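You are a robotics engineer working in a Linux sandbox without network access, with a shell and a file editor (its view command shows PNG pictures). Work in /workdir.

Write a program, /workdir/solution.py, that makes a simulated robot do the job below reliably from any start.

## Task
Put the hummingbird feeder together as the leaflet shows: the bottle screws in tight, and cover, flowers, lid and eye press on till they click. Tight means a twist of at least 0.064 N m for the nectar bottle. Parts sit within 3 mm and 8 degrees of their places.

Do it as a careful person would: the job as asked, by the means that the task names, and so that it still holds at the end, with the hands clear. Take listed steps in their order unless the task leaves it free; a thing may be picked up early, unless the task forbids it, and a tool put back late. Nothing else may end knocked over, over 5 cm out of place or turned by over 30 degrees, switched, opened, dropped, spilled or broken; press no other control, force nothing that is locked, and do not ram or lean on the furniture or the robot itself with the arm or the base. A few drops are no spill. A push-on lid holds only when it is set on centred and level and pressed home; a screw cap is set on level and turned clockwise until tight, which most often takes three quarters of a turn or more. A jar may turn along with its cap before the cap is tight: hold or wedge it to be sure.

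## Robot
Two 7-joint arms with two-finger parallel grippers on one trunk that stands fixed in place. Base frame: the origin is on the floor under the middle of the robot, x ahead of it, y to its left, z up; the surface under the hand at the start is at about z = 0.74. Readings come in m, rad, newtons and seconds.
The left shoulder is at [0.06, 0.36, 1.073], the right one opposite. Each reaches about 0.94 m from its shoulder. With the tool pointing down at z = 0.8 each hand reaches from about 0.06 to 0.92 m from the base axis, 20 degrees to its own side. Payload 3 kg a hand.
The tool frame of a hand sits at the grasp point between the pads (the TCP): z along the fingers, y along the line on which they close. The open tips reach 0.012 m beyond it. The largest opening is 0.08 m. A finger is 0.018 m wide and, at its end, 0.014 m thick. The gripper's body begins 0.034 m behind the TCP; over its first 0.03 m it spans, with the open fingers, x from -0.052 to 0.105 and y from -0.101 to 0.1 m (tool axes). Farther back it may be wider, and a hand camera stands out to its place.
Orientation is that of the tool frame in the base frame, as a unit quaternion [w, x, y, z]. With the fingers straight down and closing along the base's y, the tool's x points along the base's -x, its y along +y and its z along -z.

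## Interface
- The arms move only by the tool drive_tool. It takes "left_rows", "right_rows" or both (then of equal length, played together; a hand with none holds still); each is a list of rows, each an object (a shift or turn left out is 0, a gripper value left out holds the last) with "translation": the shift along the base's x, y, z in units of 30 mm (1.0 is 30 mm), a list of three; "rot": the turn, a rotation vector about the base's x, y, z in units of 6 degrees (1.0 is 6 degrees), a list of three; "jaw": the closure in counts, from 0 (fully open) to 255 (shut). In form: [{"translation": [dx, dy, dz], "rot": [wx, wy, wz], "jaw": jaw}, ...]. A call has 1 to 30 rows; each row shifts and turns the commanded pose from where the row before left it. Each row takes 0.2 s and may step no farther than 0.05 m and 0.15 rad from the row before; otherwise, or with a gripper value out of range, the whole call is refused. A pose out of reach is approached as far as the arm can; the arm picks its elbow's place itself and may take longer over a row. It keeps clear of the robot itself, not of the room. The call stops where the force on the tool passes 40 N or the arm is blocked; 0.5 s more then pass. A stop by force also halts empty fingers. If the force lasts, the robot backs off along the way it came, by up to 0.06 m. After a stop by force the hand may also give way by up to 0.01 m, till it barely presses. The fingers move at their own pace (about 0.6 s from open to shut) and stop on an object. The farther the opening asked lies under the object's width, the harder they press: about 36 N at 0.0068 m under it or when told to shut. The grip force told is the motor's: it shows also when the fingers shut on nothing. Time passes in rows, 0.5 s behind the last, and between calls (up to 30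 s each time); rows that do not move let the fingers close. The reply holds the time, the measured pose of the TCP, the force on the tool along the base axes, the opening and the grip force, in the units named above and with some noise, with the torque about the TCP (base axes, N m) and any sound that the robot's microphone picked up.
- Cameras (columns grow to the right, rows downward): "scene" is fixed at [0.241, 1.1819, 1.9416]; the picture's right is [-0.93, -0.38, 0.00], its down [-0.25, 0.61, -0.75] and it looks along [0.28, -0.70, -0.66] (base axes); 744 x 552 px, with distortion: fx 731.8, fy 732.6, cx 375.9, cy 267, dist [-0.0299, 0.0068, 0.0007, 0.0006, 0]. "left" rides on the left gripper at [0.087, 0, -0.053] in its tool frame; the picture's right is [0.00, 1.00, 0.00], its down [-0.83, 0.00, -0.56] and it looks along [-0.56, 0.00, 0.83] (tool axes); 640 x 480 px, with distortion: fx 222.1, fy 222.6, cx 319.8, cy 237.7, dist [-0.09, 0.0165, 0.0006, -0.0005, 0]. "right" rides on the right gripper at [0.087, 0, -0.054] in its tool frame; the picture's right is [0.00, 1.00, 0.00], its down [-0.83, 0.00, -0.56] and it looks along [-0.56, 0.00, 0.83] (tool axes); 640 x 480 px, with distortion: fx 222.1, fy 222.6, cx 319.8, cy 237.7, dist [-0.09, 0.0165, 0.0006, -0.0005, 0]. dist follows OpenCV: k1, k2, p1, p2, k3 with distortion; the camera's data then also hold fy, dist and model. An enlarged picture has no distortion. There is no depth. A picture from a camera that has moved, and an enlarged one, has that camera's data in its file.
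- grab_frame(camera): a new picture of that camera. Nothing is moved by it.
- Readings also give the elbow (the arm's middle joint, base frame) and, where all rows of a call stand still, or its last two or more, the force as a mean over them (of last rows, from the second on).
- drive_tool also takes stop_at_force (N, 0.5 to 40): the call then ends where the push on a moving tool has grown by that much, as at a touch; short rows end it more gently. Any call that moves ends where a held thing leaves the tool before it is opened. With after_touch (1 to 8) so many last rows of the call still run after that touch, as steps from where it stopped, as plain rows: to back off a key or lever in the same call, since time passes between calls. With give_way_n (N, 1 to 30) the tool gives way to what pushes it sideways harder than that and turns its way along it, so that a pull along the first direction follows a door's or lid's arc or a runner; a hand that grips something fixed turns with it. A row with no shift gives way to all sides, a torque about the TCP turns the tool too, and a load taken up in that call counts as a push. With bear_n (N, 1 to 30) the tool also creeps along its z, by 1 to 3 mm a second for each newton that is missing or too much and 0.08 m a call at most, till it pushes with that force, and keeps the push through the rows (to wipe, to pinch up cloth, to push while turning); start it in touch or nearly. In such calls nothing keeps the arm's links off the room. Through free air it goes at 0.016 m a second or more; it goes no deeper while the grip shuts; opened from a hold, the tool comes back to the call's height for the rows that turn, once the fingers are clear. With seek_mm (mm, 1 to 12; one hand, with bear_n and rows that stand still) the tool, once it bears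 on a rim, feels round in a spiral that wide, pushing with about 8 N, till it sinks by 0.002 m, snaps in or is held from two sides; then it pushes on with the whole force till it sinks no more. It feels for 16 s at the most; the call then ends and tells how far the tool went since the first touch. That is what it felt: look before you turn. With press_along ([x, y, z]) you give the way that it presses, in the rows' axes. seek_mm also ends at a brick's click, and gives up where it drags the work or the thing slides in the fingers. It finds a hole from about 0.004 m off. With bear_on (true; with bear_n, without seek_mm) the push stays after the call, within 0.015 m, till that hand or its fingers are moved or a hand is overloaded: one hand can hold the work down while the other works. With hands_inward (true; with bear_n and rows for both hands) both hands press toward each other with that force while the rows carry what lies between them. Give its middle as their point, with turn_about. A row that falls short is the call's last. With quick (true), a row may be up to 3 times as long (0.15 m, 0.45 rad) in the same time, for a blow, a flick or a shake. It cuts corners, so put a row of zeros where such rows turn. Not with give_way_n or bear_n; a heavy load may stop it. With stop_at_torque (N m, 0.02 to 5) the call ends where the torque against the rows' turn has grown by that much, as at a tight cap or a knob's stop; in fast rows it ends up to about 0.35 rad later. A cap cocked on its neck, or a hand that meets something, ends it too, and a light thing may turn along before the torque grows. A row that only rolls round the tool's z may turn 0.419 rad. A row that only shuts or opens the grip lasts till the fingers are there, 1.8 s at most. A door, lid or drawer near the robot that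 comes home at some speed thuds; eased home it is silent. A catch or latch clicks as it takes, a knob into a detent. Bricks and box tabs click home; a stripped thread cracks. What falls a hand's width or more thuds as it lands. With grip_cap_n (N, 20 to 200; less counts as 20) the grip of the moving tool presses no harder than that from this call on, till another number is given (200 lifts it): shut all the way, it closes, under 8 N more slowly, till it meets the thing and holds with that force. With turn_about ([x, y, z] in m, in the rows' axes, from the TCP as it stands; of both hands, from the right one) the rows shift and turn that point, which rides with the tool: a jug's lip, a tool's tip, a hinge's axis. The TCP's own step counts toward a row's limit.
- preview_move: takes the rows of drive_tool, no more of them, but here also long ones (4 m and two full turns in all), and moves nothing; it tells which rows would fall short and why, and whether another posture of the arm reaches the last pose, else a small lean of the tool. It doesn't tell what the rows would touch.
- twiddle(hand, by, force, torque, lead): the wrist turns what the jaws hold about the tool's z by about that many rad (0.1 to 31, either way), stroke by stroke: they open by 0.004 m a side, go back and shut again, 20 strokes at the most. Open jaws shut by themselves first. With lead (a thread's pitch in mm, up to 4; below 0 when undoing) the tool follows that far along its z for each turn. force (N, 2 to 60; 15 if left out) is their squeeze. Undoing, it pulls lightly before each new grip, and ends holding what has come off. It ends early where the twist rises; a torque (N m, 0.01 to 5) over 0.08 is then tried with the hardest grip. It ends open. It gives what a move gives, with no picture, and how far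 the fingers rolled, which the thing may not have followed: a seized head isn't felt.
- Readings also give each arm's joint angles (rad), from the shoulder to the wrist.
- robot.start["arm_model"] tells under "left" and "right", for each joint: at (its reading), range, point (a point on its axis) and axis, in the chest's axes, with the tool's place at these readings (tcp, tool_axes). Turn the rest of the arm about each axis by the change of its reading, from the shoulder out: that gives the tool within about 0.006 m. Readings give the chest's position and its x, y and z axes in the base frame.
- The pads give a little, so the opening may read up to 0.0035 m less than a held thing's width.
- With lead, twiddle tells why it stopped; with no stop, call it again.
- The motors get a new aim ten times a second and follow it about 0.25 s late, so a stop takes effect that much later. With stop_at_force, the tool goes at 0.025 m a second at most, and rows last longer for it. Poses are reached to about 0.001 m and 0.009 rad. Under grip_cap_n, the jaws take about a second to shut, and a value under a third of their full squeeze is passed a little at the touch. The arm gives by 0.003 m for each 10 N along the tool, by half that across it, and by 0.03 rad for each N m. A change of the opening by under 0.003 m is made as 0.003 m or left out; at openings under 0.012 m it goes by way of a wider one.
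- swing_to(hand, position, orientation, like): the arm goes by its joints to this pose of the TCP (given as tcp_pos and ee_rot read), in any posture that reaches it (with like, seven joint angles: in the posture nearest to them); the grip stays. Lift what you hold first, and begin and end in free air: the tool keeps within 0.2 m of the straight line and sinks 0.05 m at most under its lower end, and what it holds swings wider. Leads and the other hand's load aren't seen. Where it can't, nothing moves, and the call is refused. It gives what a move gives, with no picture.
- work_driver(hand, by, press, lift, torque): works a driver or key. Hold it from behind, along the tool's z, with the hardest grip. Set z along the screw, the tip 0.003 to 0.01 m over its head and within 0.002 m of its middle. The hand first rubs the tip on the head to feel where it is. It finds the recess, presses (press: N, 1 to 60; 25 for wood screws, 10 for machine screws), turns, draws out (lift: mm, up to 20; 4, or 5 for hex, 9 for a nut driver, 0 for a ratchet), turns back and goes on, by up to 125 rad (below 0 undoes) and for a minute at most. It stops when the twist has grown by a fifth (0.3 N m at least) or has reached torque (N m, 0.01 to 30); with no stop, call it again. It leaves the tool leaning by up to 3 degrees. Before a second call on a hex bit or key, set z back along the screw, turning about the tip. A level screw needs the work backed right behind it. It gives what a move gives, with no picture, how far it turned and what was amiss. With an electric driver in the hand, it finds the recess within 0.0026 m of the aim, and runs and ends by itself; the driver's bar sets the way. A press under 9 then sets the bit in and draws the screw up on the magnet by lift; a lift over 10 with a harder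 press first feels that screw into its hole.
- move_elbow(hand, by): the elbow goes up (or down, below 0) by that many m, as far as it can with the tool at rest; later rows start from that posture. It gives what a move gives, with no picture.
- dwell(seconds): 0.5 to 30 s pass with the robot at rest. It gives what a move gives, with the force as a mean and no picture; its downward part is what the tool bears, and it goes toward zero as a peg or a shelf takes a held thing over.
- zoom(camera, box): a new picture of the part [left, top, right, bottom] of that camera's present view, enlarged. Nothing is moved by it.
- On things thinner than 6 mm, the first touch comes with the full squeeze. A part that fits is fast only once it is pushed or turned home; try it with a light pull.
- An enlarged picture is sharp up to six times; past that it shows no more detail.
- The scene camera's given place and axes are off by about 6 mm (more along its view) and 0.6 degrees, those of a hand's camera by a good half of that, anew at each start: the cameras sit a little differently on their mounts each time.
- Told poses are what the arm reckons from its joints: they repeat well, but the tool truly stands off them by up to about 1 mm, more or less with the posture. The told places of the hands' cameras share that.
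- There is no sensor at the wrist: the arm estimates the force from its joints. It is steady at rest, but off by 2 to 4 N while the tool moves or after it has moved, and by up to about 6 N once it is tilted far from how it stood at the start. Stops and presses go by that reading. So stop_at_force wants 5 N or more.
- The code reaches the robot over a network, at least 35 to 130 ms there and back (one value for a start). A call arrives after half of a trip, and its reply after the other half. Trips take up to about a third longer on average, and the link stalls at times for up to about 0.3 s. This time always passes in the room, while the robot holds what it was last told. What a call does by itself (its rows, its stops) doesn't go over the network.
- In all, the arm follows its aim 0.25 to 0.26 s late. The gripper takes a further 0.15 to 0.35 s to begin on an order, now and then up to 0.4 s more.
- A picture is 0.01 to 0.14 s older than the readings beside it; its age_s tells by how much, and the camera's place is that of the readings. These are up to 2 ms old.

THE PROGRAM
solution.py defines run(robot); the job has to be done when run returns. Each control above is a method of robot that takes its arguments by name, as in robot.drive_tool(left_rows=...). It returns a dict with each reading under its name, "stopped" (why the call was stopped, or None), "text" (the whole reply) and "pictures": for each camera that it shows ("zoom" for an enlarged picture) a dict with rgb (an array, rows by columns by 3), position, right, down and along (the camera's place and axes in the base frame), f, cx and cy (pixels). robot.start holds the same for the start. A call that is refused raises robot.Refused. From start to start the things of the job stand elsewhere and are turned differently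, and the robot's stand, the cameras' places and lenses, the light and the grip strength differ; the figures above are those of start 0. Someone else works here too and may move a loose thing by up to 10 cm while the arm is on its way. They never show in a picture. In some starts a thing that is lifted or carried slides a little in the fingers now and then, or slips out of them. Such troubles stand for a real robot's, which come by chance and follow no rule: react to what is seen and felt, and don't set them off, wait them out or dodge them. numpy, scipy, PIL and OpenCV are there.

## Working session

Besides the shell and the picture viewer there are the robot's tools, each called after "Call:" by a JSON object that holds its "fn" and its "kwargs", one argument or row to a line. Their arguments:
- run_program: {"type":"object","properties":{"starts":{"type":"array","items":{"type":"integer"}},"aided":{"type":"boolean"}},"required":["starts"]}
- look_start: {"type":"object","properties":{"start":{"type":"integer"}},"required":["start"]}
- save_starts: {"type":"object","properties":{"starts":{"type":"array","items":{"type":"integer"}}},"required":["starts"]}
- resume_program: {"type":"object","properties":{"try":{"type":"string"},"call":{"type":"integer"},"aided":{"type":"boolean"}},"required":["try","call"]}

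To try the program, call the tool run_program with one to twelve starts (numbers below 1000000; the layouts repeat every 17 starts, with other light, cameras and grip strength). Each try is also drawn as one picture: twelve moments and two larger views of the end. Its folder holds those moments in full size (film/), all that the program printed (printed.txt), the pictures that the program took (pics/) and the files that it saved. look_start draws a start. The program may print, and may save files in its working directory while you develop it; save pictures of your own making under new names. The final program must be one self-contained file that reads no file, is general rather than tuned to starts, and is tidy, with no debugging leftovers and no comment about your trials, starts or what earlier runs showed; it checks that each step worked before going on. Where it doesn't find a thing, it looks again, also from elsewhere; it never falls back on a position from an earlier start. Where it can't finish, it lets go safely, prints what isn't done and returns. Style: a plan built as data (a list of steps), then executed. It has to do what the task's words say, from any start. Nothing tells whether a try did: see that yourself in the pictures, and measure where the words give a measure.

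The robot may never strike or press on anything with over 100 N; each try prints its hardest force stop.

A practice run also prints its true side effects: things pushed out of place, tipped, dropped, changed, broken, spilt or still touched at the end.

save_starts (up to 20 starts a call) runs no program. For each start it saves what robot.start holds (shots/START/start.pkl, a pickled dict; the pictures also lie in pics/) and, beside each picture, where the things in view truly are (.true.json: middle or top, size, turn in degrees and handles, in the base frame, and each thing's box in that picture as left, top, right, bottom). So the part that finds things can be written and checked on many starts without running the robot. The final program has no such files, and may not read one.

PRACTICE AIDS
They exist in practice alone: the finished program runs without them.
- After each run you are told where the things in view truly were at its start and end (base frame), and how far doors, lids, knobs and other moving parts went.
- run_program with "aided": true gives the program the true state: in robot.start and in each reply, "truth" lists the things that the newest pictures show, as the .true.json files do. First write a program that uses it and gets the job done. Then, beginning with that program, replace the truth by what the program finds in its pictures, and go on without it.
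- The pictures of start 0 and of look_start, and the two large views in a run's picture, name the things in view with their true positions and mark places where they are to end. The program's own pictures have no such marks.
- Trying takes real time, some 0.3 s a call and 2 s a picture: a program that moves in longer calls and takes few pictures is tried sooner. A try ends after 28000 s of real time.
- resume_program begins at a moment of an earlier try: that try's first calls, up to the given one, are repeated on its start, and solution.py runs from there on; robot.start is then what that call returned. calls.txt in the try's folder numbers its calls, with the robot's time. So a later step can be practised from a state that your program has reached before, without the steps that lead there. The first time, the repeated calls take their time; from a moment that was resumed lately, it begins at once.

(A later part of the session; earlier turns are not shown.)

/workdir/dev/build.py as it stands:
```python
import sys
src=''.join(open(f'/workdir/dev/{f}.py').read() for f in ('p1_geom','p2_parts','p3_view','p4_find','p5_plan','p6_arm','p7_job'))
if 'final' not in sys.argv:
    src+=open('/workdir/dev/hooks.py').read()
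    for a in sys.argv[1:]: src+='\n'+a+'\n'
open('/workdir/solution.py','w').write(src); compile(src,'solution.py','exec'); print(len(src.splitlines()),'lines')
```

```bash
cd /workdir/dev; cat p5_plan.py
```

```text
# ---------------------------------------------------------------- reach and room

SHOULDER = np.array([0.06, 0.36, 1.073])
UPPER_ARM, FOREARM = 0.3266, 0.3928
SPINS = np.arange(40) * 9 * DEG
PLAY = 5 * MM  # by so much the fingers open at least beyond a thing's width


def surface(blocks, spacing):
    """Points on the faces of blocks."""
    faces = []
    for block in blocks:
        cube = grid(*[np.linspace(0, 1, int(size / spacing) + 2) for size in norm(block[:3, :3].T)])
        faces.append(apply(block, cube[((cube == 0) | (cube == 1)).any(1)]))
    return np.concatenate(faces)


def finger_points(gap):
    return thinned(surface(hand_blocks(gap)[:6], 4 * MM), 3 * MM)


def ball(radius, count=80):
    heights = np.linspace(-1, 1, count)
    return radius * (level(np.arange(count) * 2.4) * np.sqrt(1 - heights ** 2)[:, None] + heights[:, None] * UP)


HAND_BODY = np.concatenate([thinned(surface(hand_blocks(0)[6:], 12 * MM), 10 * MM),
                            ball(0.046) - 0.135 * UP, ball(0.055) - 0.207 * UP])


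class Posture:
    """How one arm stands, elbow up, with its tool at each of the given poses."""

    def __init__(self, sign, shoulder, poses):
        along, hub = poses[..., :3, 2], poses[..., :3, 3] - 0.207 * poses[..., :3, 2]
        forearm = hub - shoulder
        for _ in range(2):
            outward = unit(forearm - dot(forearm, along)[..., None] * along)
            self.wrist = hub - 0.088 * outward
            line = self.wrist - shoulder
            span = norm(line)
            droop = np.arccos(np.clip((span ** 2 + FOREARM ** 2 - UPPER_ARM ** 2) / (2 * span * FOREARM), -1, 1))
            slope = np.arcsin(line[..., 2] / span) - droop - 12 * DEG
            forearm = level(heading(line)) * np.cos(slope)[..., None] + np.sin(slope)[..., None] * UP
        side = poses[..., :3, 0]
        twist = np.arctan2(dot(np.cross(side, -outward), along), dot(side, -outward))
        twist = wrap(twist + sign * 45 * DEG)
        self.spare = UPPER_ARM + FOREARM - span
        self.bend = angle_between(forearm, along) * np.sign(dot(outward, level(heading(line)) + UP))
        self.twist = twist
        self.lean = swing(-UP, along)
        yaw = heading(-(turn(-self.lean) @ poses[..., :3, :3])[..., 0])
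        guess = heading(line) + twist - sign * 45 * DEG
        self.yaw = guess + wrap(yaw - guess)

    def comfort(self):
        """A score that falls towards the arm's limits and is minus infinity at them."""
        score = (0.8 * np.minimum(self.spare / 0.04, 1) + 0.6 * np.minimum(self.bend / (35 * DEG), 1)
                 - 0.35 * (self.twist / np.pi) ** 2 - 1.5 * np.maximum(np.abs(self.twist) - 130 * DEG, 0))
        return np.where((self.spare > 0.004) & (self.bend > 10 * DEG) & (np.abs(self.twist) < 152 * DEG), score, -np.inf)


def ease(poses, gap, relief):
    """A score for the room that the hand has at each pose and on its way there; minus infinity for none."""
    score = -0.5 * (angle_between(poses[:, :3, 2], -UP) / (45 * DEG)) ** 2 + 0.2 * poses[:, 2, 0]
    for points, least, plenty, weight in ((finger_points(gap), 1.5 * MM, 6 * MM, 1.2), (HAND_BODY, 4.5 * MM, 18 * MM, 0.6)):
        for batch in np.array_split(np.flatnonzero(np.isfinite(score)), len(score) // 1500 + 1):
            floor = (poses[batch, 2, :3] @ points.T).min(1) + poses[batch, 2, 3] - TABLE
            score[batch] += np.where(floor < least, -np.inf, 0.4 * np.minimum(floor / (2.5 * least), 1))
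            batch = batch[floor >= least]
            placed = apply(poses[batch], points)
            room = np.minimum(relief.room(placed, plenty),
                              relief.room(placed[:, ::3] - 0.025 * poses[batch, None, :3, 2], plenty))
            score[batch] += np.where(room < least, -np.inf, weight * room / plenty)
    return score


class Grasps:
    """The ways to take a kind of thing by one of its walls: tool poses in its frame, by style and spin."""

    def __init__(self, kind, width, low, high, off_axis):
        self.width = width * MM
        pitch, height, across, along = grid(SPINS, np.linspace(low + 3, high - 3, int(np.clip((high - low) // 4, 2, 6))),
                                            (-5.5, -3, 0, 3, 5.5), (1, 5, 7.5, 9)).T
        rotation = about((0, 1, 0), pitch) @ DOWN
        pad = np.stack([across, 0 * across, along], 1)
        tool = frame(rotation, (height[:, None] * UP + [0, off_axis, 0] - (rotation @ pad[..., None])[..., 0]) * MM)
        line = apply(inverse(tool), np.linspace((0, off_axis, low), (0, off_axis, high), 2 * int(high - low)) * MM) / MM
        inset = np.minimum(8.7 - np.abs(line[..., 0]), np.minimum(line[..., 2] + 5.7, 12 - line[..., 2]))
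        length, depth = (inset > 0).sum(1) / 2, inset.max(1)
        quality = 0.8 * np.minimum(length / 14, 1) + 0.8 * np.minimum(depth / 6, 1)
        good = np.flatnonzero((length >= 4.5) & (depth >= 2.9))
        good = good[np.unique(np.round(np.c_[pitch[good] / DEG, tool[good, :3, 3] / (kind.shape.radius / 16 + 0.5 * MM)]), axis=0, return_index=True)[1]]
        poses = frame(about(UP, SPINS)) @ tool[good, None]
        skin = thinned(kind.shape.skin, kind.shape.radius / 12)
        free = np.array([self.free(apply(inverse(spins), skin)) for spins in poses])
        self.poses, self.free_, self.quality = poses[free.any(1)], free[free.any(1)], quality[good][free.any(1)]

    def free(self, points):
        """Whether the hand can come along its fingers and shut without meeting these points (tool frame)."""
        x, y, z = np.abs(points[..., 0]), np.abs(points[..., 1]) - self.width / 2, points[..., 2]
        finger = (x < 11.5 * MM) & (y > 1.5 * MM) & (y < 34 * MM) & (z < 13.5 * MM)
        body = (x < 24 * MM) & (z < -31 * MM) | (x < 0.055) & (z < -38 * MM) | (points[..., 0] > 0) & (z < -43 * MM)
        return ~(finger | body).any(-1)


@functools.cache
def grasps_of(kind):
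    return [Grasps(kind, *grip) for grip in kind.grips]


@dataclass
class Transfer:
    """One arm's way to take a thing and set it down: tool poses at both ends, and the thing's pose at the last."""
    score: float
    side: str
    width: float
    take: np.ndarray
    put: np.ndarray
    goal: np.ndarray


def rate(poses, allowed, relief, side):
    """How well one arm can stand at each pose, as far as its reach and its wrist's room go."""
    sign = 1 if side == "left" else -1
    score = np.full(allowed.shape, -np.inf)
    posture = Posture(sign, SHOULDER * [1, sign, 1], poses[allowed])
    wrist = posture.wrist[:, None] + ball(0.062, 40)
    free = (posture.wrist[:, 2] > TABLE + 0.07) & (relief.room(wrist, 9 * MM) >= 9 * MM)
    score[allowed] = np.where(free, posture.comfort(), -np.inf)
    return score


def rate_grasps(grasps, pose, relief, allowed):
    """For each arm, the score of each grasp of a thing at this pose."""
    poses = pose @ grasps.poses
    allowed = allowed & (poses[..., 2, 2] < -np.cos(92 * DEG)) & (np.abs(poses[..., 2, 1]) < 0.5)
    scores = {side: rate(poses, allowed, relief, side) for side in SIDES}
    allowed = np.isfinite(np.maximum(*scores.values()))
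    room = np.full(allowed.shape, -np.inf)
    room[allowed] = ease(poses[allowed], grasps.width + PLAY, relief) - 2 * np.abs(poses[allowed][:, 2, 1])
    return {side: score + room for side, score in scores.items()}


class Planner:
    """Finds the ways to bring one thing from where it is to a goal, among the other things."""

    def __init__(self, thing, relief):
        self.thing, self.relief = thing, relief
        self.takes = [(grasps, rate_grasps(grasps, thing.pose, relief, grasps.free_)) for grasps in grasps_of(thing.kind)]

    def can_take(self):
        return any(np.isfinite(scores).any() for _, takes in self.takes for scores in takes.values())

    def transfers(self, goal, period):
        """Best first; the thing may end turned about its axis by any multiple of `period` degrees (0: any turn)."""
        found = []
        fits = (np.subtract.outer(np.arange(len(SPINS)), np.arange(len(SPINS))) * 9) % (period or 9) == 0
        for grasps, takes in self.takes:
            useful = np.isfinite(np.maximum(*takes.values())) @ fits
            for side, puts in rate_grasps(grasps, goal, self.relief, useful).items():
                total = np.where(fits, takes[side][:, :, None] + puts[:, None, :], -np.inf) + grasps.quality[:, None, None]
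                best = total.reshape(len(total), -1).argmax(1)
                for style, (first, last) in enumerate(zip(*np.unravel_index(best, fits.shape))):
                    if np.isfinite(total[style, first, last]):
                        put = goal @ grasps.poses[style, last]
                        found.append(Transfer(total[style, first, last], side, grasps.width,
                                              self.thing.pose @ grasps.poses[style, first], put,
                                              put @ inverse(grasps.poses[style, first])))
        return sorted(found, key=lambda transfer: -transfer.score)


def free_places(others, overview, radius):
    """Places on the table with room for a thing of this radius: where, the room to spare, each arm's distance."""
    relief = Relief(others)
    room = cv2.distanceTransform((relief.heights == 0).astype(np.uint8), cv2.DIST_L2, 5) * relief.CELL
    places = grid(np.arange(0.5, 0.86, 0.005), np.arange(-0.55, 0.55, 0.005), [TABLE])
    spare = room[relief.cells(places)] - radius
    good = (spare > 0.006) & (overview.inset(places) > min(radius + 0.03, 0.075))
    spans = np.stack([norm((places - SHOULDER * [1, sign, 1])[:, :2]) for sign in (1, -1)], 1)
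    return places[good], spare[good], spans[good]


def best_places(places, scores, count):
    chosen = []
    for place in places[np.argsort(-scores)]:
        if len(chosen) < count and all(norm(place - other) > 0.05 for other in chosen):
            chosen.append(place)
    return chosen


def gaps(places, radius, thing):
    """How far a thing stays from circles round these places, as seen from above."""
    return KDTree(thing.points[:, :2]).query(places[..., :2])[0] - radius


def riders(thing, others):
    """The loose things that lie on this one."""
    def overlap(upper, lower):
        skin = apply(lower.pose, lower.kind.shape.skin)
        return (Relief([upper]).height(skin) > skin[:, 2] + 2 * MM).sum()

    return [other for other in others if other.kind.grips and gaps(thing.middle, thing.kind.shape.radius, other) < 0
            and overlap(other, thing) > max(overlap(thing, other), 20)]


def building_sites(basin, others, overview):
    """Where the feeder can be built: in reach of the arms from above, and with few loose things in the way."""
    radius = BASIN.shape.radius
    places, spare, spans = free_places([thing for thing in others if not thing.kind.grips], overview, radius)
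    away = norm((places - basin.middle)[:, :2])
    scores = (0.6 * np.minimum(spare / 0.03, 1) + 0.5 * (away < 0.005) - 1.5 * away
              - 25 * np.maximum(spans.min(1) - 0.7, 0) - 9 * np.clip(spans.max(1) - 0.72, 0, 0.13))
    for thing in others:
        if thing.kind.grips:
            gap, wanted = gaps(places, radius, thing), 0.06 if thing.kind in (BOTTLE, EYE) else 0.025
            scores -= 0.5 * (gap < 6 * MM) + 0.4 * np.clip(1 - gap / wanted, 0, 1)
    return best_places(places[spans.min(1) < 0.742], scores[spans.min(1) < 0.742], 5)


def detours(planner, others, overview, leads_on=lambda planner: True):
    """Transfers to a free place that `leads_on`, or else to one where the thing lies more nearly upright."""
    thing, kind = planner.thing, planner.thing.kind
    places, spare, spans = free_places(others, overview, kind.shape.radius)
    scores = np.minimum(spare / 0.08, 1) - 10 * np.maximum(spans.max(1) - 0.7, 0) - 0.5 * norm(places - thing.middle)
    righting = []
    for tilt, spin in sorted(kind.rests + kind.tips, key=lambda rest: (rest[0] > 0) == (kind is FLOWER)):
        if tilt * DEG > thing.tilt + 10 * DEG or not planner.can_take():
            continue
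        for place in best_places(places, scores, 3):
            found = []
            for yaw in np.arange(0, 360 if tilt % 180 else 1, 45):
                rotation = about(UP, yaw * DEG) @ about((0, 1, 0), tilt * DEG) @ about(UP, spin * DEG)
                found += planner.transfers(resting(kind.shape, rotation, place), 0)[:1]
            for transfer in sorted(found, key=lambda transfer: -transfer.score)[:3]:
                if (tilt, spin) in kind.rests and leads_on(Planner(Thing(kind, transfer.goal), planner.relief)):
                    yield transfer
                elif tilt * DEG < thing.tilt - 20 * DEG:
                    righting.append(transfer)
    yield from sorted(righting, key=lambda transfer: -transfer.score)


def drags(thing, relief, overview):
    """Ways to slide a thing into the open with the shut fingertips on its top, best first."""
    skin = apply(thing.pose, thing.kind.shape.skin)
    top = np.array([*thing.middle[:2], skin[norm((skin - thing.middle)[:, :2]) < 0.3 * thing.kind.shape.radius, 2].max()])
    if thing.kind is EYE:
        top = spot(thing.pose, UP * 20 * MM) + UP * 7.5 * MM
    starts = np.concatenate([
        frame(about(UP, SPINS) @ about((0, 1, 0), tilt * DEG) @ DOWN, top) @ frame(place=(edge * MM, 0, -12 * MM))
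        for tilt, edge in ((0, 0), (0, 6), (0, -6), (20, 9), (-20, -9), (40, 9), (-40, -9))])
    skin, found = skin[::len(skin) // 400], []
    for distance, angle in itertools.product((0.035, 0.07), SPINS[::2]):
        shift = distance * level(angle)
        way = skin + np.linspace(0, shift, 8)[:, None]
        rubs = (relief.height(way) > way[..., 2]).sum(1)
        if rubs.max() > rubs[0] or rubs[-1] or overview.inset(way[-1]).min() < 0.015:
            continue
        room = np.mean([relief.room(way[-1], most) / most for most in (9 * MM, 27 * MM)])
        far = min(norm((top + shift - SHOULDER * [1, sign, 1])[:2]) for sign in (1, -1))
        poses = shifted(starts, np.linspace(0, shift, 3)[:, None])
        for side in SIDES:
            scores = rate(poses, np.ones(poses.shape[:2], bool), relief, side).min(0)
            fine = np.isfinite(scores)
            scores[fine] += ease(poses[:, fine].reshape(-1, 4, 4), 0, relief).reshape(3, -1).min(0)
            if np.isfinite(scores.max()):
                found.append(Transfer(scores.max() + 2 * room - 20 * max(far - 0.72, 0), side, 0.0,
                                      *poses[::2, scores.argmax()], shifted(thing.pose, shift)))
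    return sorted(found, key=lambda transfer: -transfer.score)
```

```bash
cd /workdir/dev; cat p6_arm.py; python build.py 'ATTEMPTS=4'
```

```text
# ---------------------------------------------------------------- the arms

STIFFNESS = 1600  # N for each metre that the arm is told to go on against a hard stop


def camera_pose(picture):
    axes = np.array([picture["right"], picture["down"], picture["along"]], float).T
    return frame(Rotation.from_matrix(axes).as_matrix(), picture["position"])


def rows_through(poses, stride, sweep):
    """Rows of drive_tool from the first pose through the others, none longer than `stride` m or `sweep` rad."""
    rows = []
    for here, there in zip(poses, poses[1:]):
        shift = there[:3, 3] - here[:3, 3]
        spin = Rotation.from_matrix(there[:3, :3] @ here[:3, :3].T).as_rotvec()
        count = int(np.ceil(max(norm(shift) / stride, norm(spin) / sweep) - 1e-3))
        rows += [{"translation": (shift / count / 0.03).tolist(), "rot": (spin / count / (6 * DEG)).tolist()}
                 for _ in range(count)]
    return rows


def miss(pose, other):
    """How far two poses are apart, as (distance, angle)."""
    return norm(pose[:3, 3] - other[:3, 3]), Rotation.from_matrix(pose[:3, :3] @ other[:3, :3].T).magnitude()


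class Arm:
    """One arm with its gripper and camera; `readings` and `sounds` are shared with the other arm."""

    def __init__(self, robot, side, readings, sounds):
        self.robot, self.side, self.readings, self.sounds = robot, side, readings, sounds
        self.sign = 1 if side == "left" else -1
        self.rest = frame(DOWN, (0.48, self.sign * 0.5, 1.03))
        self.easy_joints = list(readings[f"{side}_joint angles"])
        self.lens = self.call("grab_frame", camera=side)["pictures"][side]
        self.mount, self.calibrated = inverse(self.pose) @ camera_pose(self.lens), False

    def call(self, control, **arguments):
        try:
            reply = getattr(self.robot, control)(**arguments)
        except self.robot.Refused as refusal:
            raise Setback(f"the robot refused {control}: {refusal}") from refusal
        self.readings.update(reply)
        if reply.get("heard"):
            self.sounds.append(str(reply["heard"]))
        return reply

    @property
    def pose(self):
        w, *xyz = self.readings[f"{self.side}_ee_rot"]
        return frame(Rotation.from_quat([*xyz, w]).as_matrix(), self.readings[f"{self.side}_tcp_pos"])

    @property
    def gap(self):
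        return self.readings[f"{self.side}_finger_gap"]

    @property
    def force(self):
        return np.array(self.readings[f"{self.side}_wrist_force"])

    @property
    def twist(self):
        return self.readings[f"{self.side}_ft_torque"][2]

    def posture(self, poses):
        return Posture(self.sign, SHOULDER * [1, self.sign, 1], np.asarray(poses))

    def drive(self, rows, **options):
        """Play rows; tells whether they ran to their end."""
        return not any(self.call("drive_tool", **{f"{self.side}_rows": rows[start:start + 30]}, **options)["stopped"]
                       for start in range(0, len(rows), 30))

    def move(self, *poses, stride=0.045, **options):
        return self.drive(rows_through([self.pose, *poses], stride, 0.14), **options)

    def settle(self, pose, within=0.3 * MM):
        """Take out what a move left over."""
        for _ in range(3):
            distance, angle = miss(self.pose, pose)
            if distance < within and angle < within / 0.04:
                return
            self.move(pose)

    def feel(self, pose, force=6, stride=0.005):
        """Move slowly to a pose, or until something is touched; tells how far short it ended."""
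        if not self.move(pose, stride=stride, stop_at_force=force) and miss(self.pose, pose)[0] > 2.5 * MM:
            self.move(pose, stride=stride / 2, stop_at_force=force)
        return miss(self.pose, pose)[0]

    def set_gap(self, gap):
        self.drive([{"jaw": int(np.clip(round(255 * (1 - gap / 0.08)), 0, 255))}])

    def unload(self, idle):
        """Rise until the tool no longer presses down; `idle` is what the force reads in free air."""
        for _ in range(4):
            push = self.force[2] - idle[2]
            if push < 3:
                return
            self.move(shifted(self.pose, UP * (push - 1) / STIFFNESS))

    def push(self, enough):
        """Press straight down ever harder until `enough()` or the arm's limit, then take the push off again."""
        start, pushed = self.pose, np.zeros(3)
        while not enough() and self.force[2] < 35.5 and pushed[2] > -0.04:
            shift = np.array([*0.7 * (start - self.pose)[:2, 3], -min(4, 38 - self.force[2]) / STIFFNESS])
            if not self.move(shifted(self.pose, shift)):
                return
            pushed += shift
        self.move(shifted(self.pose, -pushed), stride=0.008)

    def sweep(self, start, end, stride, sweep):
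        """Poses from one to another, turning the way round that the wrist allows."""
        posture = self.posture([start, end])
        lean, yaw = posture.lean, posture.yaw
        turning = abs(yaw[1] - yaw[0]) + norm(lean[1] - lean[0])
        count = int(max(miss(start, end)[0] / stride, turning / sweep)) + 2
        return frame(turn(np.linspace(*lean, count)) @ about(UP, np.linspace(*yaw, count)) @ DOWN,
                     np.linspace(start[:3, 3], end[:3, 3], count))

    def can_pass(self, *poses):
        """Whether the robot itself finds all of these poses in reach, one after the other."""
        path = [self.pose]
        for pose in poses:
            path += list(self.sweep(path[-1], pose, 0.25, 0.7)[1:])
        return "every row is in reach" in self.call(
            "preview_move", **{f"{self.side}_rows": rows_through(path, 1.0, 1.0)[:30]})["text"]

    def travel(self, goal, relief, load=np.zeros((0, 3))):
        """Go to a pose high over everything; `load` are points of a held thing in the tool frame."""
        path = self.sweep(self.pose, goal, 0.03, 0.13)
        if miss(self.pose, goal)[0] > 0.03 or miss(self.pose, goal)[1] > 0.2:
            points = apply(path, np.concatenate([finger_points(self.gap), HAND_BODY, load]))
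            lack = (np.maximum(relief.height(points, 18 * MM) + 0.02, TABLE + 0.06) - points[..., 2]).max(1)
            heights = np.pad(path[:, 2, 3] + np.maximum(lack, 0), 2, "edge")
            path[:, 2, 3] = np.lib.stride_tricks.sliding_window_view(heights, 5).max(1)
        if not self.move(*path, goal) or miss(self.pose, goal)[0] > 0.01 or miss(self.pose, goal)[1] > 0.1:
            raise Setback(f"the {self.side} arm was stopped on its way")

    def park(self, relief):
        if miss(self.pose, self.rest)[0] < 0.02:
            return
        try:
            self.travel(self.rest, relief)
        except Setback:
            self.move(shifted(self.pose, UP * max(1.05 - self.pose[2, 3], 0)))
            x, y, z, w = Rotation.from_matrix(DOWN).as_quat()
            self.call("swing_to", hand=self.side, position=self.rest[:3, 3].tolist(), orientation=[w, x, y, z],
                      like=self.easy_joints)

    def picture(self, points):
        """An enlarged picture that takes in the given points, as far as the camera sees them."""
        whole = View(self.lens, self.pose @ self.mount)
        pixels = np.clip(whole.project(points), 0, whole.size)
        half = np.maximum(np.ptp(pixels, axis=0) / 2, whole.size / 12.2)
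        middle = np.clip((pixels.min(0) + pixels.max(0)) / 2, half, whole.size - half)
        box = np.concatenate([middle - half, middle + half]).astype(int).tolist()
        return self.call("zoom", camera=self.side, box=box)["pictures"]["zoom"]

    def look(self, points):
        return View(self.picture(points), self.pose @ self.mount, self.pose @ hand_blocks(self.gap)[:7])

    def look_at(self, points, margin):
        return self.look((points[::8, None] + margin * np.vstack([EYE3, -EYE3])).reshape(-1, 3))

    def calibrate(self):
        """Find out from a picture of the open fingers how the camera truly sits."""
        views = [View(self.picture(apply(self.pose, grid((-0.012, 0.016), (-0.062, 0.062), (-0.03, 0.012)))), self.mount)]
        edges = Wire(open_hand_edges(), self.mount[:3, 3])
        steps = np.arange(-6, 7) * 1.5 * MM
        first = scan(edges, [np.eye(4)], grid(steps, steps, steps), views, 1.5 * MM, keep=1)[0]
        match = refine(edges, first, views, (3, 3, 3, 0.2, 0.2, 0.2), (2, 1.5, 1, 0.7, 0.5, 0.4))
        if match.support > 0.6:
            self.mount, self.calibrated = inverse(match.pose) @ self.mount, True
1897 lines
```

Call:
{"fn": "run_program", "kwargs": {
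  "starts": [34,35,38,39,44,48],
  "aided": true
}}

```text
start 34: the program ran to its end; ended at 728 s after 529 calls; force stops 0; side effects: none; picture: runs/025_start34/film.png
truly, at the start (base frame, m): feeder basin middle [0.74, 0.09, 0.754], turned -90.0 degrees; float valve middle [0.874, 0.33, 0.751], turned -119.0 degrees; feeder cover middle [0.736, 0.262, 0.757], turned -174.0 degrees; feeder flower middle [0.546, -0.083, 0.752], turned 72.0 degrees; feeder flower middle [0.769, -0.175, 0.752], turned 87.0 degrees; feeder flower middle [0.617, 0.002, 0.752], turned 42.0 degrees; feeder flower middle [0.869, -0.028, 0.752], turned 28.0 degrees; feeder flower middle [0.802, -0.207, 0.752], turned 61.0 degrees; nectar bottle middle [0.758, -0.346, 0.766], turned -48.0 degrees; bottle lid middle [0.57, 0.353, 0.751], turned 38.0 degrees; hanging eye middle [0.681, -0.05, 0.747], turned -111.0 degrees; parts board middle [0.651, -0.146, 0.751], turned -100.0 degrees
truly, at the end (base frame, m): feeder basin middle [0.591, 0.119, 0.754], turned -175.0 degrees; float valve middle [0.591, 0.119, 0.755], turned -71.0 degrees; feeder cover middle [0.591, 0.119, 0.777], turned 113.0 degrees; feeder flower middle [0.624, 0.147, 0.775], turned 60.0 degrees; feeder flower middle [0.581, 0.077, 0.775], turned -13.0 degrees; feeder flower middle [0.628, 0.097, 0.775], turned -13.0 degrees; feeder flower middle [0.574, 0.159, 0.775], turned -85.0 degrees; feeder flower middle [0.548, 0.115, 0.775], turned 59.0 degrees; nectar bottle middle [0.591, 0.119, 0.836], turned -95.0 degrees; bottle lid middle [0.591, 0.119, 0.898], turned -20.0 degrees; hanging eye middle [0.591, 0.119, 0.925], turned -136.0 degrees
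[446] setback: the right arm was stopped on its way
real 1037 cpu 135 sim 728.2

start 35: the program ran to its end; ended at 699 s after 516 calls; force stops 0; side effects: none; picture: runs/025_start35/film.png
truly, at the start (base frame, m): feeder basin middle [0.767, -0.004, 0.754], turned -89.0 degrees; float valve middle [0.608, 0.242, 0.751], turned -70.0 degrees; feeder cover middle [0.774, 0.233, 0.757], turned -5.0 degrees; feeder flower middle [0.757, -0.241, 0.752], turned -13.0 degrees; feeder flower middle [0.633, -0.025, 0.752], turned 101.0 degrees; feeder flower middle [0.626, -0.432, 0.75], turned 173.0 degrees; feeder flower middle [0.828, 0.128, 0.752], turned 137.0 degrees; feeder flower middle [0.555, -0.046, 0.752], turned 129.0 degrees; nectar bottle middle [0.855, -0.079, 0.766], turned 100.0 degrees; bottle lid middle [0.578, 0.093, 0.751], turned -34.0 degrees; hanging eye middle [0.859, -0.314, 0.747], turned -70.0 degrees; parts board middle [0.632, -0.278, 0.751], turned -91.0 degrees; parts board middle [0.893, -0.216, 0.751], turned -79.0 degrees
truly, at the end (base frame, m): feeder basin middle [0.702, 0.075, 0.754], turned -132.0 degrees; float valve middle [0.702, 0.075, 0.755], turned -138.0 degrees; feeder cover middle [0.702, 0.075, 0.777], turned -60.0 degrees; feeder flower middle [0.674, 0.043, 0.775], turned -42.0 degrees; feeder flower middle [0.707, 0.118, 0.775], turned 103.0 degrees; feeder flower middle [0.724, 0.038, 0.775], turned 32.0 degrees; feeder flower middle [0.744, 0.084, 0.775], turned 30.0 degrees; feeder flower middle [0.663, 0.092, 0.775], turned -40.0 degrees; nectar bottle middle [0.702, 0.075, 0.836], turned -68.0 degrees; bottle lid middle [0.702, 0.075, 0.898], turned -67.0 degrees; hanging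 eye middle [0.702, 0.075, 0.925], turned -168.0 degrees; parts board middle [0.632, -0.278, 0.751], turned -91.0 degrees
[118] setback: the float valve is not where it was
real 1029 cpu 130 sim 699.3

start 38: the program ran to its end; ended at 677 s after 501 calls; force stops 0; side effects: none; picture: runs/025_start38/film.png
truly, at the start (base frame, m): feeder basin middle [0.699, 0.156, 0.754], turned -94.0 degrees; float valve middle [0.614, 0.415, 0.751], turned 0.0 degrees; feeder cover middle [0.768, 0.411, 0.757], turned 99.0 degrees; feeder flower middle [0.637, 0.025, 0.752], turned 7.0 degrees; feeder flower middle [0.584, -0.212, 0.752], turned -128.0 degrees; feeder flower middle [0.824, 0.042, 0.752], turned -161.0 degrees; feeder flower middle [0.57, -0.097, 0.752], turned 90.0 degrees; feeder flower middle [0.825, -0.235, 0.752], turned -44.0 degrees; nectar bottle middle [0.876, 0.14, 0.766], turned 97.0 degrees; bottle lid middle [0.558, 0.285, 0.751], turned 91.0 degrees; hanging eye middle [0.542, -0.033, 0.747], turned 28.0 degrees; parts board middle [0.67, -0.105, 0.751], turned -90.0 degrees; parts board middle [0.82, -0.075, 0.751], turned -90.0 degrees
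truly, at the end (base frame, m): feeder basin middle [0.592, 0.143, 0.754], turned -172.0 degrees; float valve middle [0.592, 0.143, 0.755], turned -93.0 degrees; feeder cover middle [0.592, 0.143, 0.777], turned 44.0 degrees; feeder flower middle [0.63, 0.123, 0.775], turned 63.0 degrees; feeder flower middle [0.549, 0.137, 0.775], turned -156.0 degrees; feeder flower middle [0.622, 0.173, 0.775], turned -81.0 degrees; feeder flower middle [0.573, 0.182, 0.775], turned 133.0 degrees; feeder flower middle [0.584, 0.101, 0.775], turned -154.0 degrees; nectar bottle middle [0.592, 0.143, 0.836], turned 61.0 degrees; bottle lid middle [0.592, 0.143, 0.898], turned 62.0 degrees; hanging eye middle [0.592, 0.143, 0.925], turned 42.0 degrees
[537] setback: the lid is not where it was
real 980 cpu 116 sim 677.2

start 39: the program ran to its end; ended at 653 s after 445 calls; force stops 0; side effects: none; picture: runs/025_start39/film.png
truly, at the start (base frame, m): feeder basin middle [0.785, 0.071, 0.754], turned -114.0 degrees; float valve middle [0.891, 0.3, 0.751], turned 109.0 degrees; feeder cover middle [0.795, 0.383, 0.757], turned 92.0 degrees; feeder flower middle [0.579, 0.237, 0.752], turned 40.0 degrees; feeder flower middle [0.614, 0.037, 0.752], turned 120.0 degrees; feeder flower middle [0.515, -0.252, 0.752], turned -118.0 degrees; feeder flower middle [0.554, 0.067, 0.752], turned 32.0 degrees; feeder flower middle [0.566, -0.003, 0.752], turned 153.0 degrees; nectar bottle middle [0.76, -0.314, 0.765], turned -117.0 degrees; bottle lid middle [0.635, 0.375, 0.751], turned -61.0 degrees; hanging eye middle [0.7, -0.286, 0.747], turned -86.0 degrees; parts board middle [0.635, -0.172, 0.751], turned -92.0 degrees
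truly, at the end (base frame, m): feeder basin middle [0.677, 0.145, 0.754], turned -177.0 degrees; float valve middle [0.677, 0.145, 0.755], turned -161.0 degrees; feeder cover middle [0.677, 0.145, 0.777], turned 38.0 degrees; feeder flower middle [0.711, 0.171, 0.775], turned -14.0 degrees; feeder flower middle [0.662, 0.185, 0.775], turned 129.0 degrees; feeder flower middle [0.713, 0.121, 0.775], turned 127.0 degrees; feeder flower middle [0.634, 0.143, 0.775], turned -16.0 degrees; feeder flower middle [0.666, 0.103, 0.775], turned 126.0 degrees; nectar bottle middle [0.76, -0.314, 0.765], turned -117.0 degrees; bottle lid middle [0.635, 0.375, 0.751], turned -61.0 degrees; hanging eye middle [0.7, -0.286, 0.747], turned -86.0 degrees
[451] setback: the bottle is not where it was
[524] setback: the bottle is not where it was
[590] setback: the bottle is not where it was
[645] setback: the bottle is not where it was
[645] NOT done: screw the bottle in tight
[645] NOT done: press the lid onto the bottle
[645] NOT done: press the eye into the lid
real 827 cpu 137 sim 652.5

start 44: the program ran to its end; ended at 944 s after 693 calls; force stops 0; side effects: none; picture: runs/025_start44/film.png
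truly, at the start (base frame, m): feeder basin middle [0.74, 0.058, 0.754], turned -116.0 degrees; float valve middle [0.618, 0.228, 0.751], turned -26.0 degrees; feeder cover middle [0.796, 0.295, 0.757], turned 72.0 degrees; feeder flower middle [0.55, -0.331, 0.752], turned 13.0 degrees; feeder flower middle [0.73, -0.376, 0.752], turned -101.0 degrees; feeder flower middle [0.608, -0.405, 0.752], turned 175.0 degrees; feeder flower middle [0.565, 0.1, 0.752], turned 112.0 degrees; feeder flower middle [0.563, -0.219, 0.752], turned 167.0 degrees; nectar bottle middle [0.84, -0.324, 0.766], turned -149.0 degrees; bottle lid middle [0.562, -0.044, 0.751], turned -120.0 degrees; hanging eye middle [0.609, -0.137, 0.747], turned -8.0 degrees; parts board middle [0.67, -0.24, 0.751], turned -95.0 degrees; parts board middle [0.82, -0.225, 0.751], turned -90.0 degrees
truly, at the end (base frame, m): feeder basin middle [0.676, 0.035, 0.754], turned -166.0 degrees; float valve middle [0.677, 0.036, 0.755], turned -84.0 degrees; feeder cover middle [0.676, 0.035, 0.777], turned -27.0 degrees; feeder flower middle [0.634, 0.028, 0.775], turned -7.0 degrees; feeder flower middle [0.67, -0.007, 0.775], turned -80.0 degrees; feeder flower middle [0.715, 0.016, 0.775], turned -79.0 degrees; feeder flower middle [0.707, 0.066, 0.775], turned 63.0 degrees; feeder flower middle [0.657, 0.074, 0.775], turned 136.0 degrees; nectar bottle middle [0.676, 0.035, 0.836], turned 99.0 degrees; bottle lid middle [0.676, 0.035, 0.898], turned -97.0 degrees; hanging eye middle [0.676, 0.035, 0.925], turned -61.0 degrees; parts board middle [0.67, -0.24, 0.751], turned -95.0 degrees
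[61] setback: the right arm was stopped on its way
[148] setback: the float valve is not where it was
[391] setback: the flower does not sit in its place
[481] setback: the fingers did not get the flower
[560] setback: the flower is not where it was
real 1328 cpu 256 sim 944.3

start 48: the program ran to its end; ended at 349 s after 216 calls; force stops 0; side effects: none; picture: runs/025_start48/film.png
truly, at the start (base frame, m): feeder basin middle [0.687, -0.024, 0.754], turned 8.0 degrees; float valve middle [0.771, 0.19, 0.751], turned 117.0 degrees; feeder cover middle [0.788, 0.311, 0.757], turned 114.0 degrees; feeder flower middle [0.565, -0.408, 0.752], turned -100.0 degrees; feeder flower middle [0.707, -0.393, 0.752], turned 14.0 degrees; feeder flower middle [0.593, 0.112, 0.752], turned -8.0 degrees; feeder flower middle [0.587, -0.205, 0.752], turned 32.0 degrees; feeder flower middle [0.55, -0.128, 0.752], turned -119.0 degrees; nectar bottle middle [0.86, -0.034, 0.766], turned -1.0 degrees; bottle lid middle [0.653, 0.288, 0.751], turned 57.0 degrees; hanging eye middle [0.773, -0.35, 0.747], turned 150.0 degrees; parts board middle [0.67, -0.255, 0.751], turned -90.0 degrees; parts board middle [0.82, -0.225, 0.751], turned -90.0 degrees
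truly, at the end (base frame, m): feeder basin middle [0.655, -0.028, 0.754], turned -4.0 degrees; float valve middle [0.782, 0.189, 0.751], turned 167.0 degrees; feeder cover middle [0.788, 0.311, 0.757], turned 114.0 degrees; feeder flower middle [0.565, -0.408, 0.752], turned -100.0 degrees; feeder flower middle [0.707, -0.393, 0.752], turned 14.0 degrees; feeder flower middle [0.593, 0.112, 0.752], turned -8.0 degrees; feeder flower middle [0.587, -0.205, 0.752], turned 32.0 degrees; feeder flower middle [0.55, -0.128, 0.752], turned -119.0 degrees; nectar bottle middle [0.86, -0.034, 0.766], turned -1.0 degrees; bottle lid middle [0.653, 0.288, 0.751], turned 57.0 degrees; hanging eye middle [0.773, -0.35, 0.747], turned 150.0 degrees; parts board middle [0.67, -0.255, 0.751], turned -90.0 degrees
[95] setback: the left arm was stopped on its way
[165] setback: the float valve is not where it was
[239] setback: the float valve is not where it was
[340] setback: the float valve is not where it was
[340] NOT done: set the float valve into the basin's ring
[340] NOT done: press the cover onto the basin
[340] NOT done: press flower 1 into the cover
[340] NOT done: press flower 2 into the cover
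[340] NOT done: press flower 3 into the cover
[340] NOT done: press flower 4 into the cover
[340] NOT done: press flower 5 into the cover
[340] NOT done: screw the bottle in tight
[340] NOT done: press the lid onto the bottle
[340] NOT done: press the eye into the lid
real 430 cpu 100 sim 349.2
```

```bash
cd /workdir; cat lg; ./lg 025_start48 50 350 220; echo ------; ./lg 025_start39 425 655 220
```

```text
#!/bin/bash
# lg run t0 t1
awk -v a=$2 -v b=$3 '{t=substr($0,2,6)+0; if (t>=a && t<=b) print}' /workdir/runs/$1*/log.txt | cut -c1-${4:-190}
[  55.8]    #1 locate basin n=1 sup=0.71 d=(0.1 0.1 0.3) at=(0.6877 -0.0242 0.7542) tilt=0.3 yaw=44
[  55.8]    #2 locate basin n=18 sup=0.72 d=(0.1 0.1 0.4) at=(0.6877 -0.0242 0.7542) tilt=0.4 yaw=39
[  63.5]    feel short=0.8 (-0.5 -0.5 0.4) F (0.1 1.4 0.8)
[  64.7]    hold (-6.6 -58.5 21.9) gap 0.0032
[  68.3]    feel short=1.2 (0.7 0.2 0.9) F (-1.1 0.5 -0.5)
[  73.5]    #3 locate basin n=1 sup=0.71 d=(-0.5 -3.5 -0.3) at=(0.6553 -0.0285 0.7539) tilt=0.1 yaw=32
[  73.5]    #4 locate basin n=18 sup=0.72 d=(-0.4 -3.5 -0.0) at=(0.6553 -0.0285 0.7538) tilt=0.1 yaw=32
[  73.5] ## done: stand the basin within reach
[  82.0] take float valve at (0.771 0.190 0.752) tilt 0 left score 9.2 tilts (9 9) w=0.0235 goal (0.655 -0.028 0.745) 0
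[  86.7]    #5 locate float valve n=1 sup=0.98 d=(-0.6 0.8 0.6) at=(0.7704 0.1903 0.7519) tilt=0.5 yaw=-1
[  86.7]    #6 locate float valve n=26 sup=0.98 d=(-12.0 0.8 -11.2) at=(0.7704 0.1903 0.7519) tilt=0.5 yaw=0
[  91.4]    feel short=0.6 (0.4 0.5 0.2) F (0.3 1.2 1.2)
[  92.7]    hold (-5.4 0.0 24.9) gap 0.0213
[  94.7]    ! drive_tool left the held thing left the tool; the commanded p heard None p (0.7114 0.0809 0.8254) F (1.0 0.7 1.4) gap 0.0
[  94.7] ## setback: the left arm was stopped on its way
[  98.4] survey
[ 130.2]   found [('leafle', '(0.968 0.008)', 0, 0.88), ('basin', '(0.655 -0.028)', 0, 0.8), ('cover', '(0.788 0.312)', 0, 0.8), ('long b', '(0.670 -0.255)', 0, 0.62), ('square', '(0.821 -0.225)', 0, 0.82), ('lid', '(0.6
[ 165.4]    #7 locate float valve n=1 sup=0.03 d=(3.5 6.0 0.0) at=(0.7527 0.1902 0.7518) tilt=90.0 yaw=141
[ 165.4]    #8 locate float valve n=26 sup=0.03 d=(5.8 -1.6 -0.0) at=(0.7565 0.1769 0.7517) tilt=90.0 yaw=27
[ 165.4] ## setback: the float valve is not where it was
[ 168.8] survey
[ 199.6]   found [('leafle', '(0.968 0.008)', 0, 0.83), ('basin', '(0.656 -0.028)', 0, 0.8), ('cover', '(0.788 0.312)', 0, 0.83), ('long b', '(0.670 -0.254)', 0, 0.66), ('square', '(0.820 -0.225)', 0, 0.81), ('lid', '(0.
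[ 226.1]    #9 locate float valve n=1 sup=0.70 d=(0.5 0.2 1.0) at=(0.8297 0.1515 0.7527) tilt=90.2 yaw=31
[ 226.1]    #10 locate float valve n=26 sup=0.75 d=(-16.0 10.4 1.3) at=(0.8297 0.1516 0.7528) tilt=91.3 yaw=58
[ 231.8]    ! drive_tool left the force on the tool changed by as much as w heard None p (0.8332 0.1539 0.7782) F (0.7 1.6 1.5) gap 0.0
[ 233.0]    feel short=2.8 (0.4 0.7 2.7) F (1.9 2.2 5.8)
[ 238.6]    #11 locate float valve n=1 sup=0.03 d=(0.2 0.2 0.0) at=(0.7625 0.1734 0.7519) tilt=91.3 yaw=117
[ 238.6]    #12 locate float valve n=26 sup=0.04 d=(-25.5 -24.2 -0.1) at=(0.7558 0.1405 0.7517) tilt=90.0 yaw=-48
[ 238.6] ## setback: the float valve is not where it was
[ 242.8] survey
[ 275.5]   found [('leafle', '(0.969 0.010)', 0, 0.88), ('basin', '(0.656 -0.028)', 0, 0.8), ('cover', '(0.788 0.311)', 0, 0.84), ('long b', '(0.671 -0.255)', 0, 0.62), ('square', '(0.820 -0.225)', 0, 0.81), ('lid', '(0.
[ 306.6]    #13 locate float valve n=1 sup=0.76 d=(0.3 0.5 1.7) at=(0.8103 0.1705 0.7535) tilt=90.1 yaw=96
[ 306.6]    #14 locate float valve n=26 sup=0.77 d=(-15.6 10.9 1.8) at=(0.8104 0.1705 0.7535) tilt=90.1 yaw=60
[ 312.2]    settle left (0.4 -0.3 -1.0) 0.39
[ 313.8]    feel short=3.1 (1.0 -0.1 2.9) F (0.5 2.5 4.8)
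[ 316.5]    ! drive_tool left the force on the tool changed by as much as w heard None p (0.7993 0.1829 0.7778) F (1.2 0.4 1.3) gap 0.0
[ 317.8]    #15 locate float valve n=1 sup=0.78 d=(1.4 3.8 0.9) at=(0.7980 0.1832 0.7527) tilt=90.2 yaw=144
[ 317.8]    #16 locate float valve n=26 sup=0.77 d=(-14.8 14.1 0.7) at=(0.7979 0.1831 0.7524) tilt=90.2 yaw=118
[ 330.7]    #17 locate float valve n=1 sup=0.87 d=(-0.9 0.3 0.7) at=(0.7971 0.1835 0.7525) tilt=90.1 yaw=165
[ 330.7]    #18 locate float valve n=26 sup=0.87 d=(-16.9 10.7 0.8) at=(0.7971 0.1835 0.7525) tilt=90.0 yaw=-163
[ 334.9]    feel short=2.1 (0.3 0.6 2.0) F (-0.6 1.5 3.3)
[ 340.5]    #19 locate float valve n=1 sup=0.07 d=(18.8 -8.7 0.0) at=(0.7481 0.1954 0.7518) tilt=90.1 yaw=121
[ 340.5]    #20 locate float valve n=26 sup=0.27 d=(30.6 -21.3 -0.0) at=(0.7632 0.1752 0.7517) tilt=90.0 yaw=42
[ 340.5] ## setback: the float valve is not where it was
[ 340.5] ## NOT done: set the float valve into the basin's ring
[ 340.5] ## NOT done: press the cover onto the basin
[ 340.5] ## NOT done: press flower 1 into the cover
[ 340.5] ## NOT done: press flower 2 into the cover
[ 340.5] ## NOT done: press flower 3 into the cover
[ 340.5] ## NOT done: press flower 4 into the cover
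[ 340.5] ## NOT done: press flower 5 into the cover
[ 340.5] ## NOT done: screw the bottle in tight
[ 340.5] ## NOT done: press the lid onto the bottle
[ 340.5] ## NOT done: press the eye into the lid
------
[ 430.8]    #58 locate cover n=13 sup=0.82 d=(0.2 -0.7 0.6) at=(0.6771 0.1446 0.7772) tilt=0.1 yaw=38
[ 436.2]    feel short=1.0 (0.6 -0.4 0.7) F (0.7 -2.0 2.8)
[ 437.0]    ! drive_tool left  heard snap p (0.7136 0.1203 0.7992) F (-0.3 -0.3 4.3) gap 0.0
[ 437.9]    push 4N/0@99.2 2N/1@99.1 clicked True
[ 438.7]    #59 locate cover n=13 sup=0.83 d=(-0.0 0.2 -0.2) at=(0.6771 0.1449 0.7764) tilt=0.1 yaw=38
[ 438.7]    #60 locate flower n=9 sup=0.86 d=(-0.1 -0.0 0.2) at=(0.7128 0.1212 0.7751) tilt=0.4 yaw=-35
[ 438.7] ## done: press flower 5 into the cover
[ 446.8] take bottle at (0.760 -0.314 0.766) tilt 90 right score 8.0 tilts (-18 72) w=0.052000000000000005 goal (0.677 0.145 0.784) 0
[ 450.7]    #61 locate bottle n=1 sup=0.31 d=(-0.1 1.1 -0.9) at=(0.7603 -0.3132 0.7650) tilt=89.9 yaw=-165
[ 450.7]    #62 locate bottle n=68 sup=0.32 d=(-6.4 -25.1 -0.7) at=(0.7602 -0.3133 0.7653) tilt=90.1 yaw=-49
[ 450.7] ## setback: the bottle is not where it was
[ 454.4] survey
[ 491.1]   found [('leafle', '(0.945 0.046)', 0, 0.86), ('basin', '(0.677 0.144)', 0, 0.8), ('float ', '(0.677 0.144)', 0, 0.97), ('cover', '(0.677 0.144)', 0, 0.77), ('flower', '(0.713 0.121)', 0, 0.92), ('flower', '(0.
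[ 491.1] take bottle at (0.760 -0.314 0.766) tilt 90 right score 8.0 tilts (-18 72) w=0.052000000000000005 goal (0.677 0.144 0.785) 0
[ 523.6]    #63 locate bottle n=1 sup=0.35 d=(-0.2 1.3 -0.5) at=(0.7600 -0.3132 0.7654) tilt=90.1 yaw=-51
[ 523.6]    #64 locate bottle n=68 sup=0.36 d=(-6.7 -25.3 -0.2) at=(0.7599 -0.3134 0.7656) tilt=90.2 yaw=-11
[ 523.6] ## setback: the bottle is not where it was
[ 527.9] survey
[ 562.8]   found [('leafle', '(0.943 0.051)', 0, 0.88), ('basin', '(0.677 0.144)', 0, 0.8), ('float ', '(0.677 0.144)', 0, 0.97), ('cover', '(0.677 0.144)', 0, 0.77), ('flower', '(0.666 0.103)', 0, 0.92), ('flower', '(0.
[ 562.8] take bottle at (0.761 -0.315 0.765) tilt 90 right score 7.9 tilts (-18 72) w=0.052000000000000005 goal (0.677 0.144 0.785) 0
[ 590.3]    #65 locate bottle n=1 sup=0.39 d=(-0.4 1.5 -1.0) at=(0.7603 -0.3133 0.7654) tilt=90.1 yaw=53
[ 590.3]    #66 locate bottle n=68 sup=0.38 d=(-6.4 -24.3 -0.6) at=(0.7604 -0.3132 0.7653) tilt=90.0 yaw=30
[ 590.3] ## setback: the bottle is not where it was
[ 593.8] survey
[ 629.0]   found [('leafle', '(0.942 0.050)', 0, 0.81), ('basin', '(0.677 0.145)', 0, 0.8), ('float ', '(0.677 0.145)', 0, 0.97), ('cover', '(0.677 0.145)', 0, 0.77), ('flower', '(0.634 0.143)', 0, 0.92), ('flower', '(0.
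[ 629.0] take bottle at (0.760 -0.314 0.766) tilt 90 right score 8.0 tilts (-18 72) w=0.052000000000000005 goal (0.677 0.145 0.785) 0
[ 645.4]    #67 locate bottle n=1 sup=0.38 d=(0.0 1.1 -0.3) at=(0.7602 -0.3133 0.7654) tilt=90.1 yaw=-113
[ 645.4]    #68 locate bottle n=68 sup=0.37 d=(-6.2 -24.9 -0.5) at=(0.7602 -0.3133 0.7654) tilt=90.1 yaw=-4
[ 645.4] ## setback: the bottle is not where it was
[ 645.4] ## NOT done: screw the bottle in tight
[ 645.4] ## NOT done: press the lid onto the bottle
[ 645.4] ## NOT done: press the eye into the lid
```

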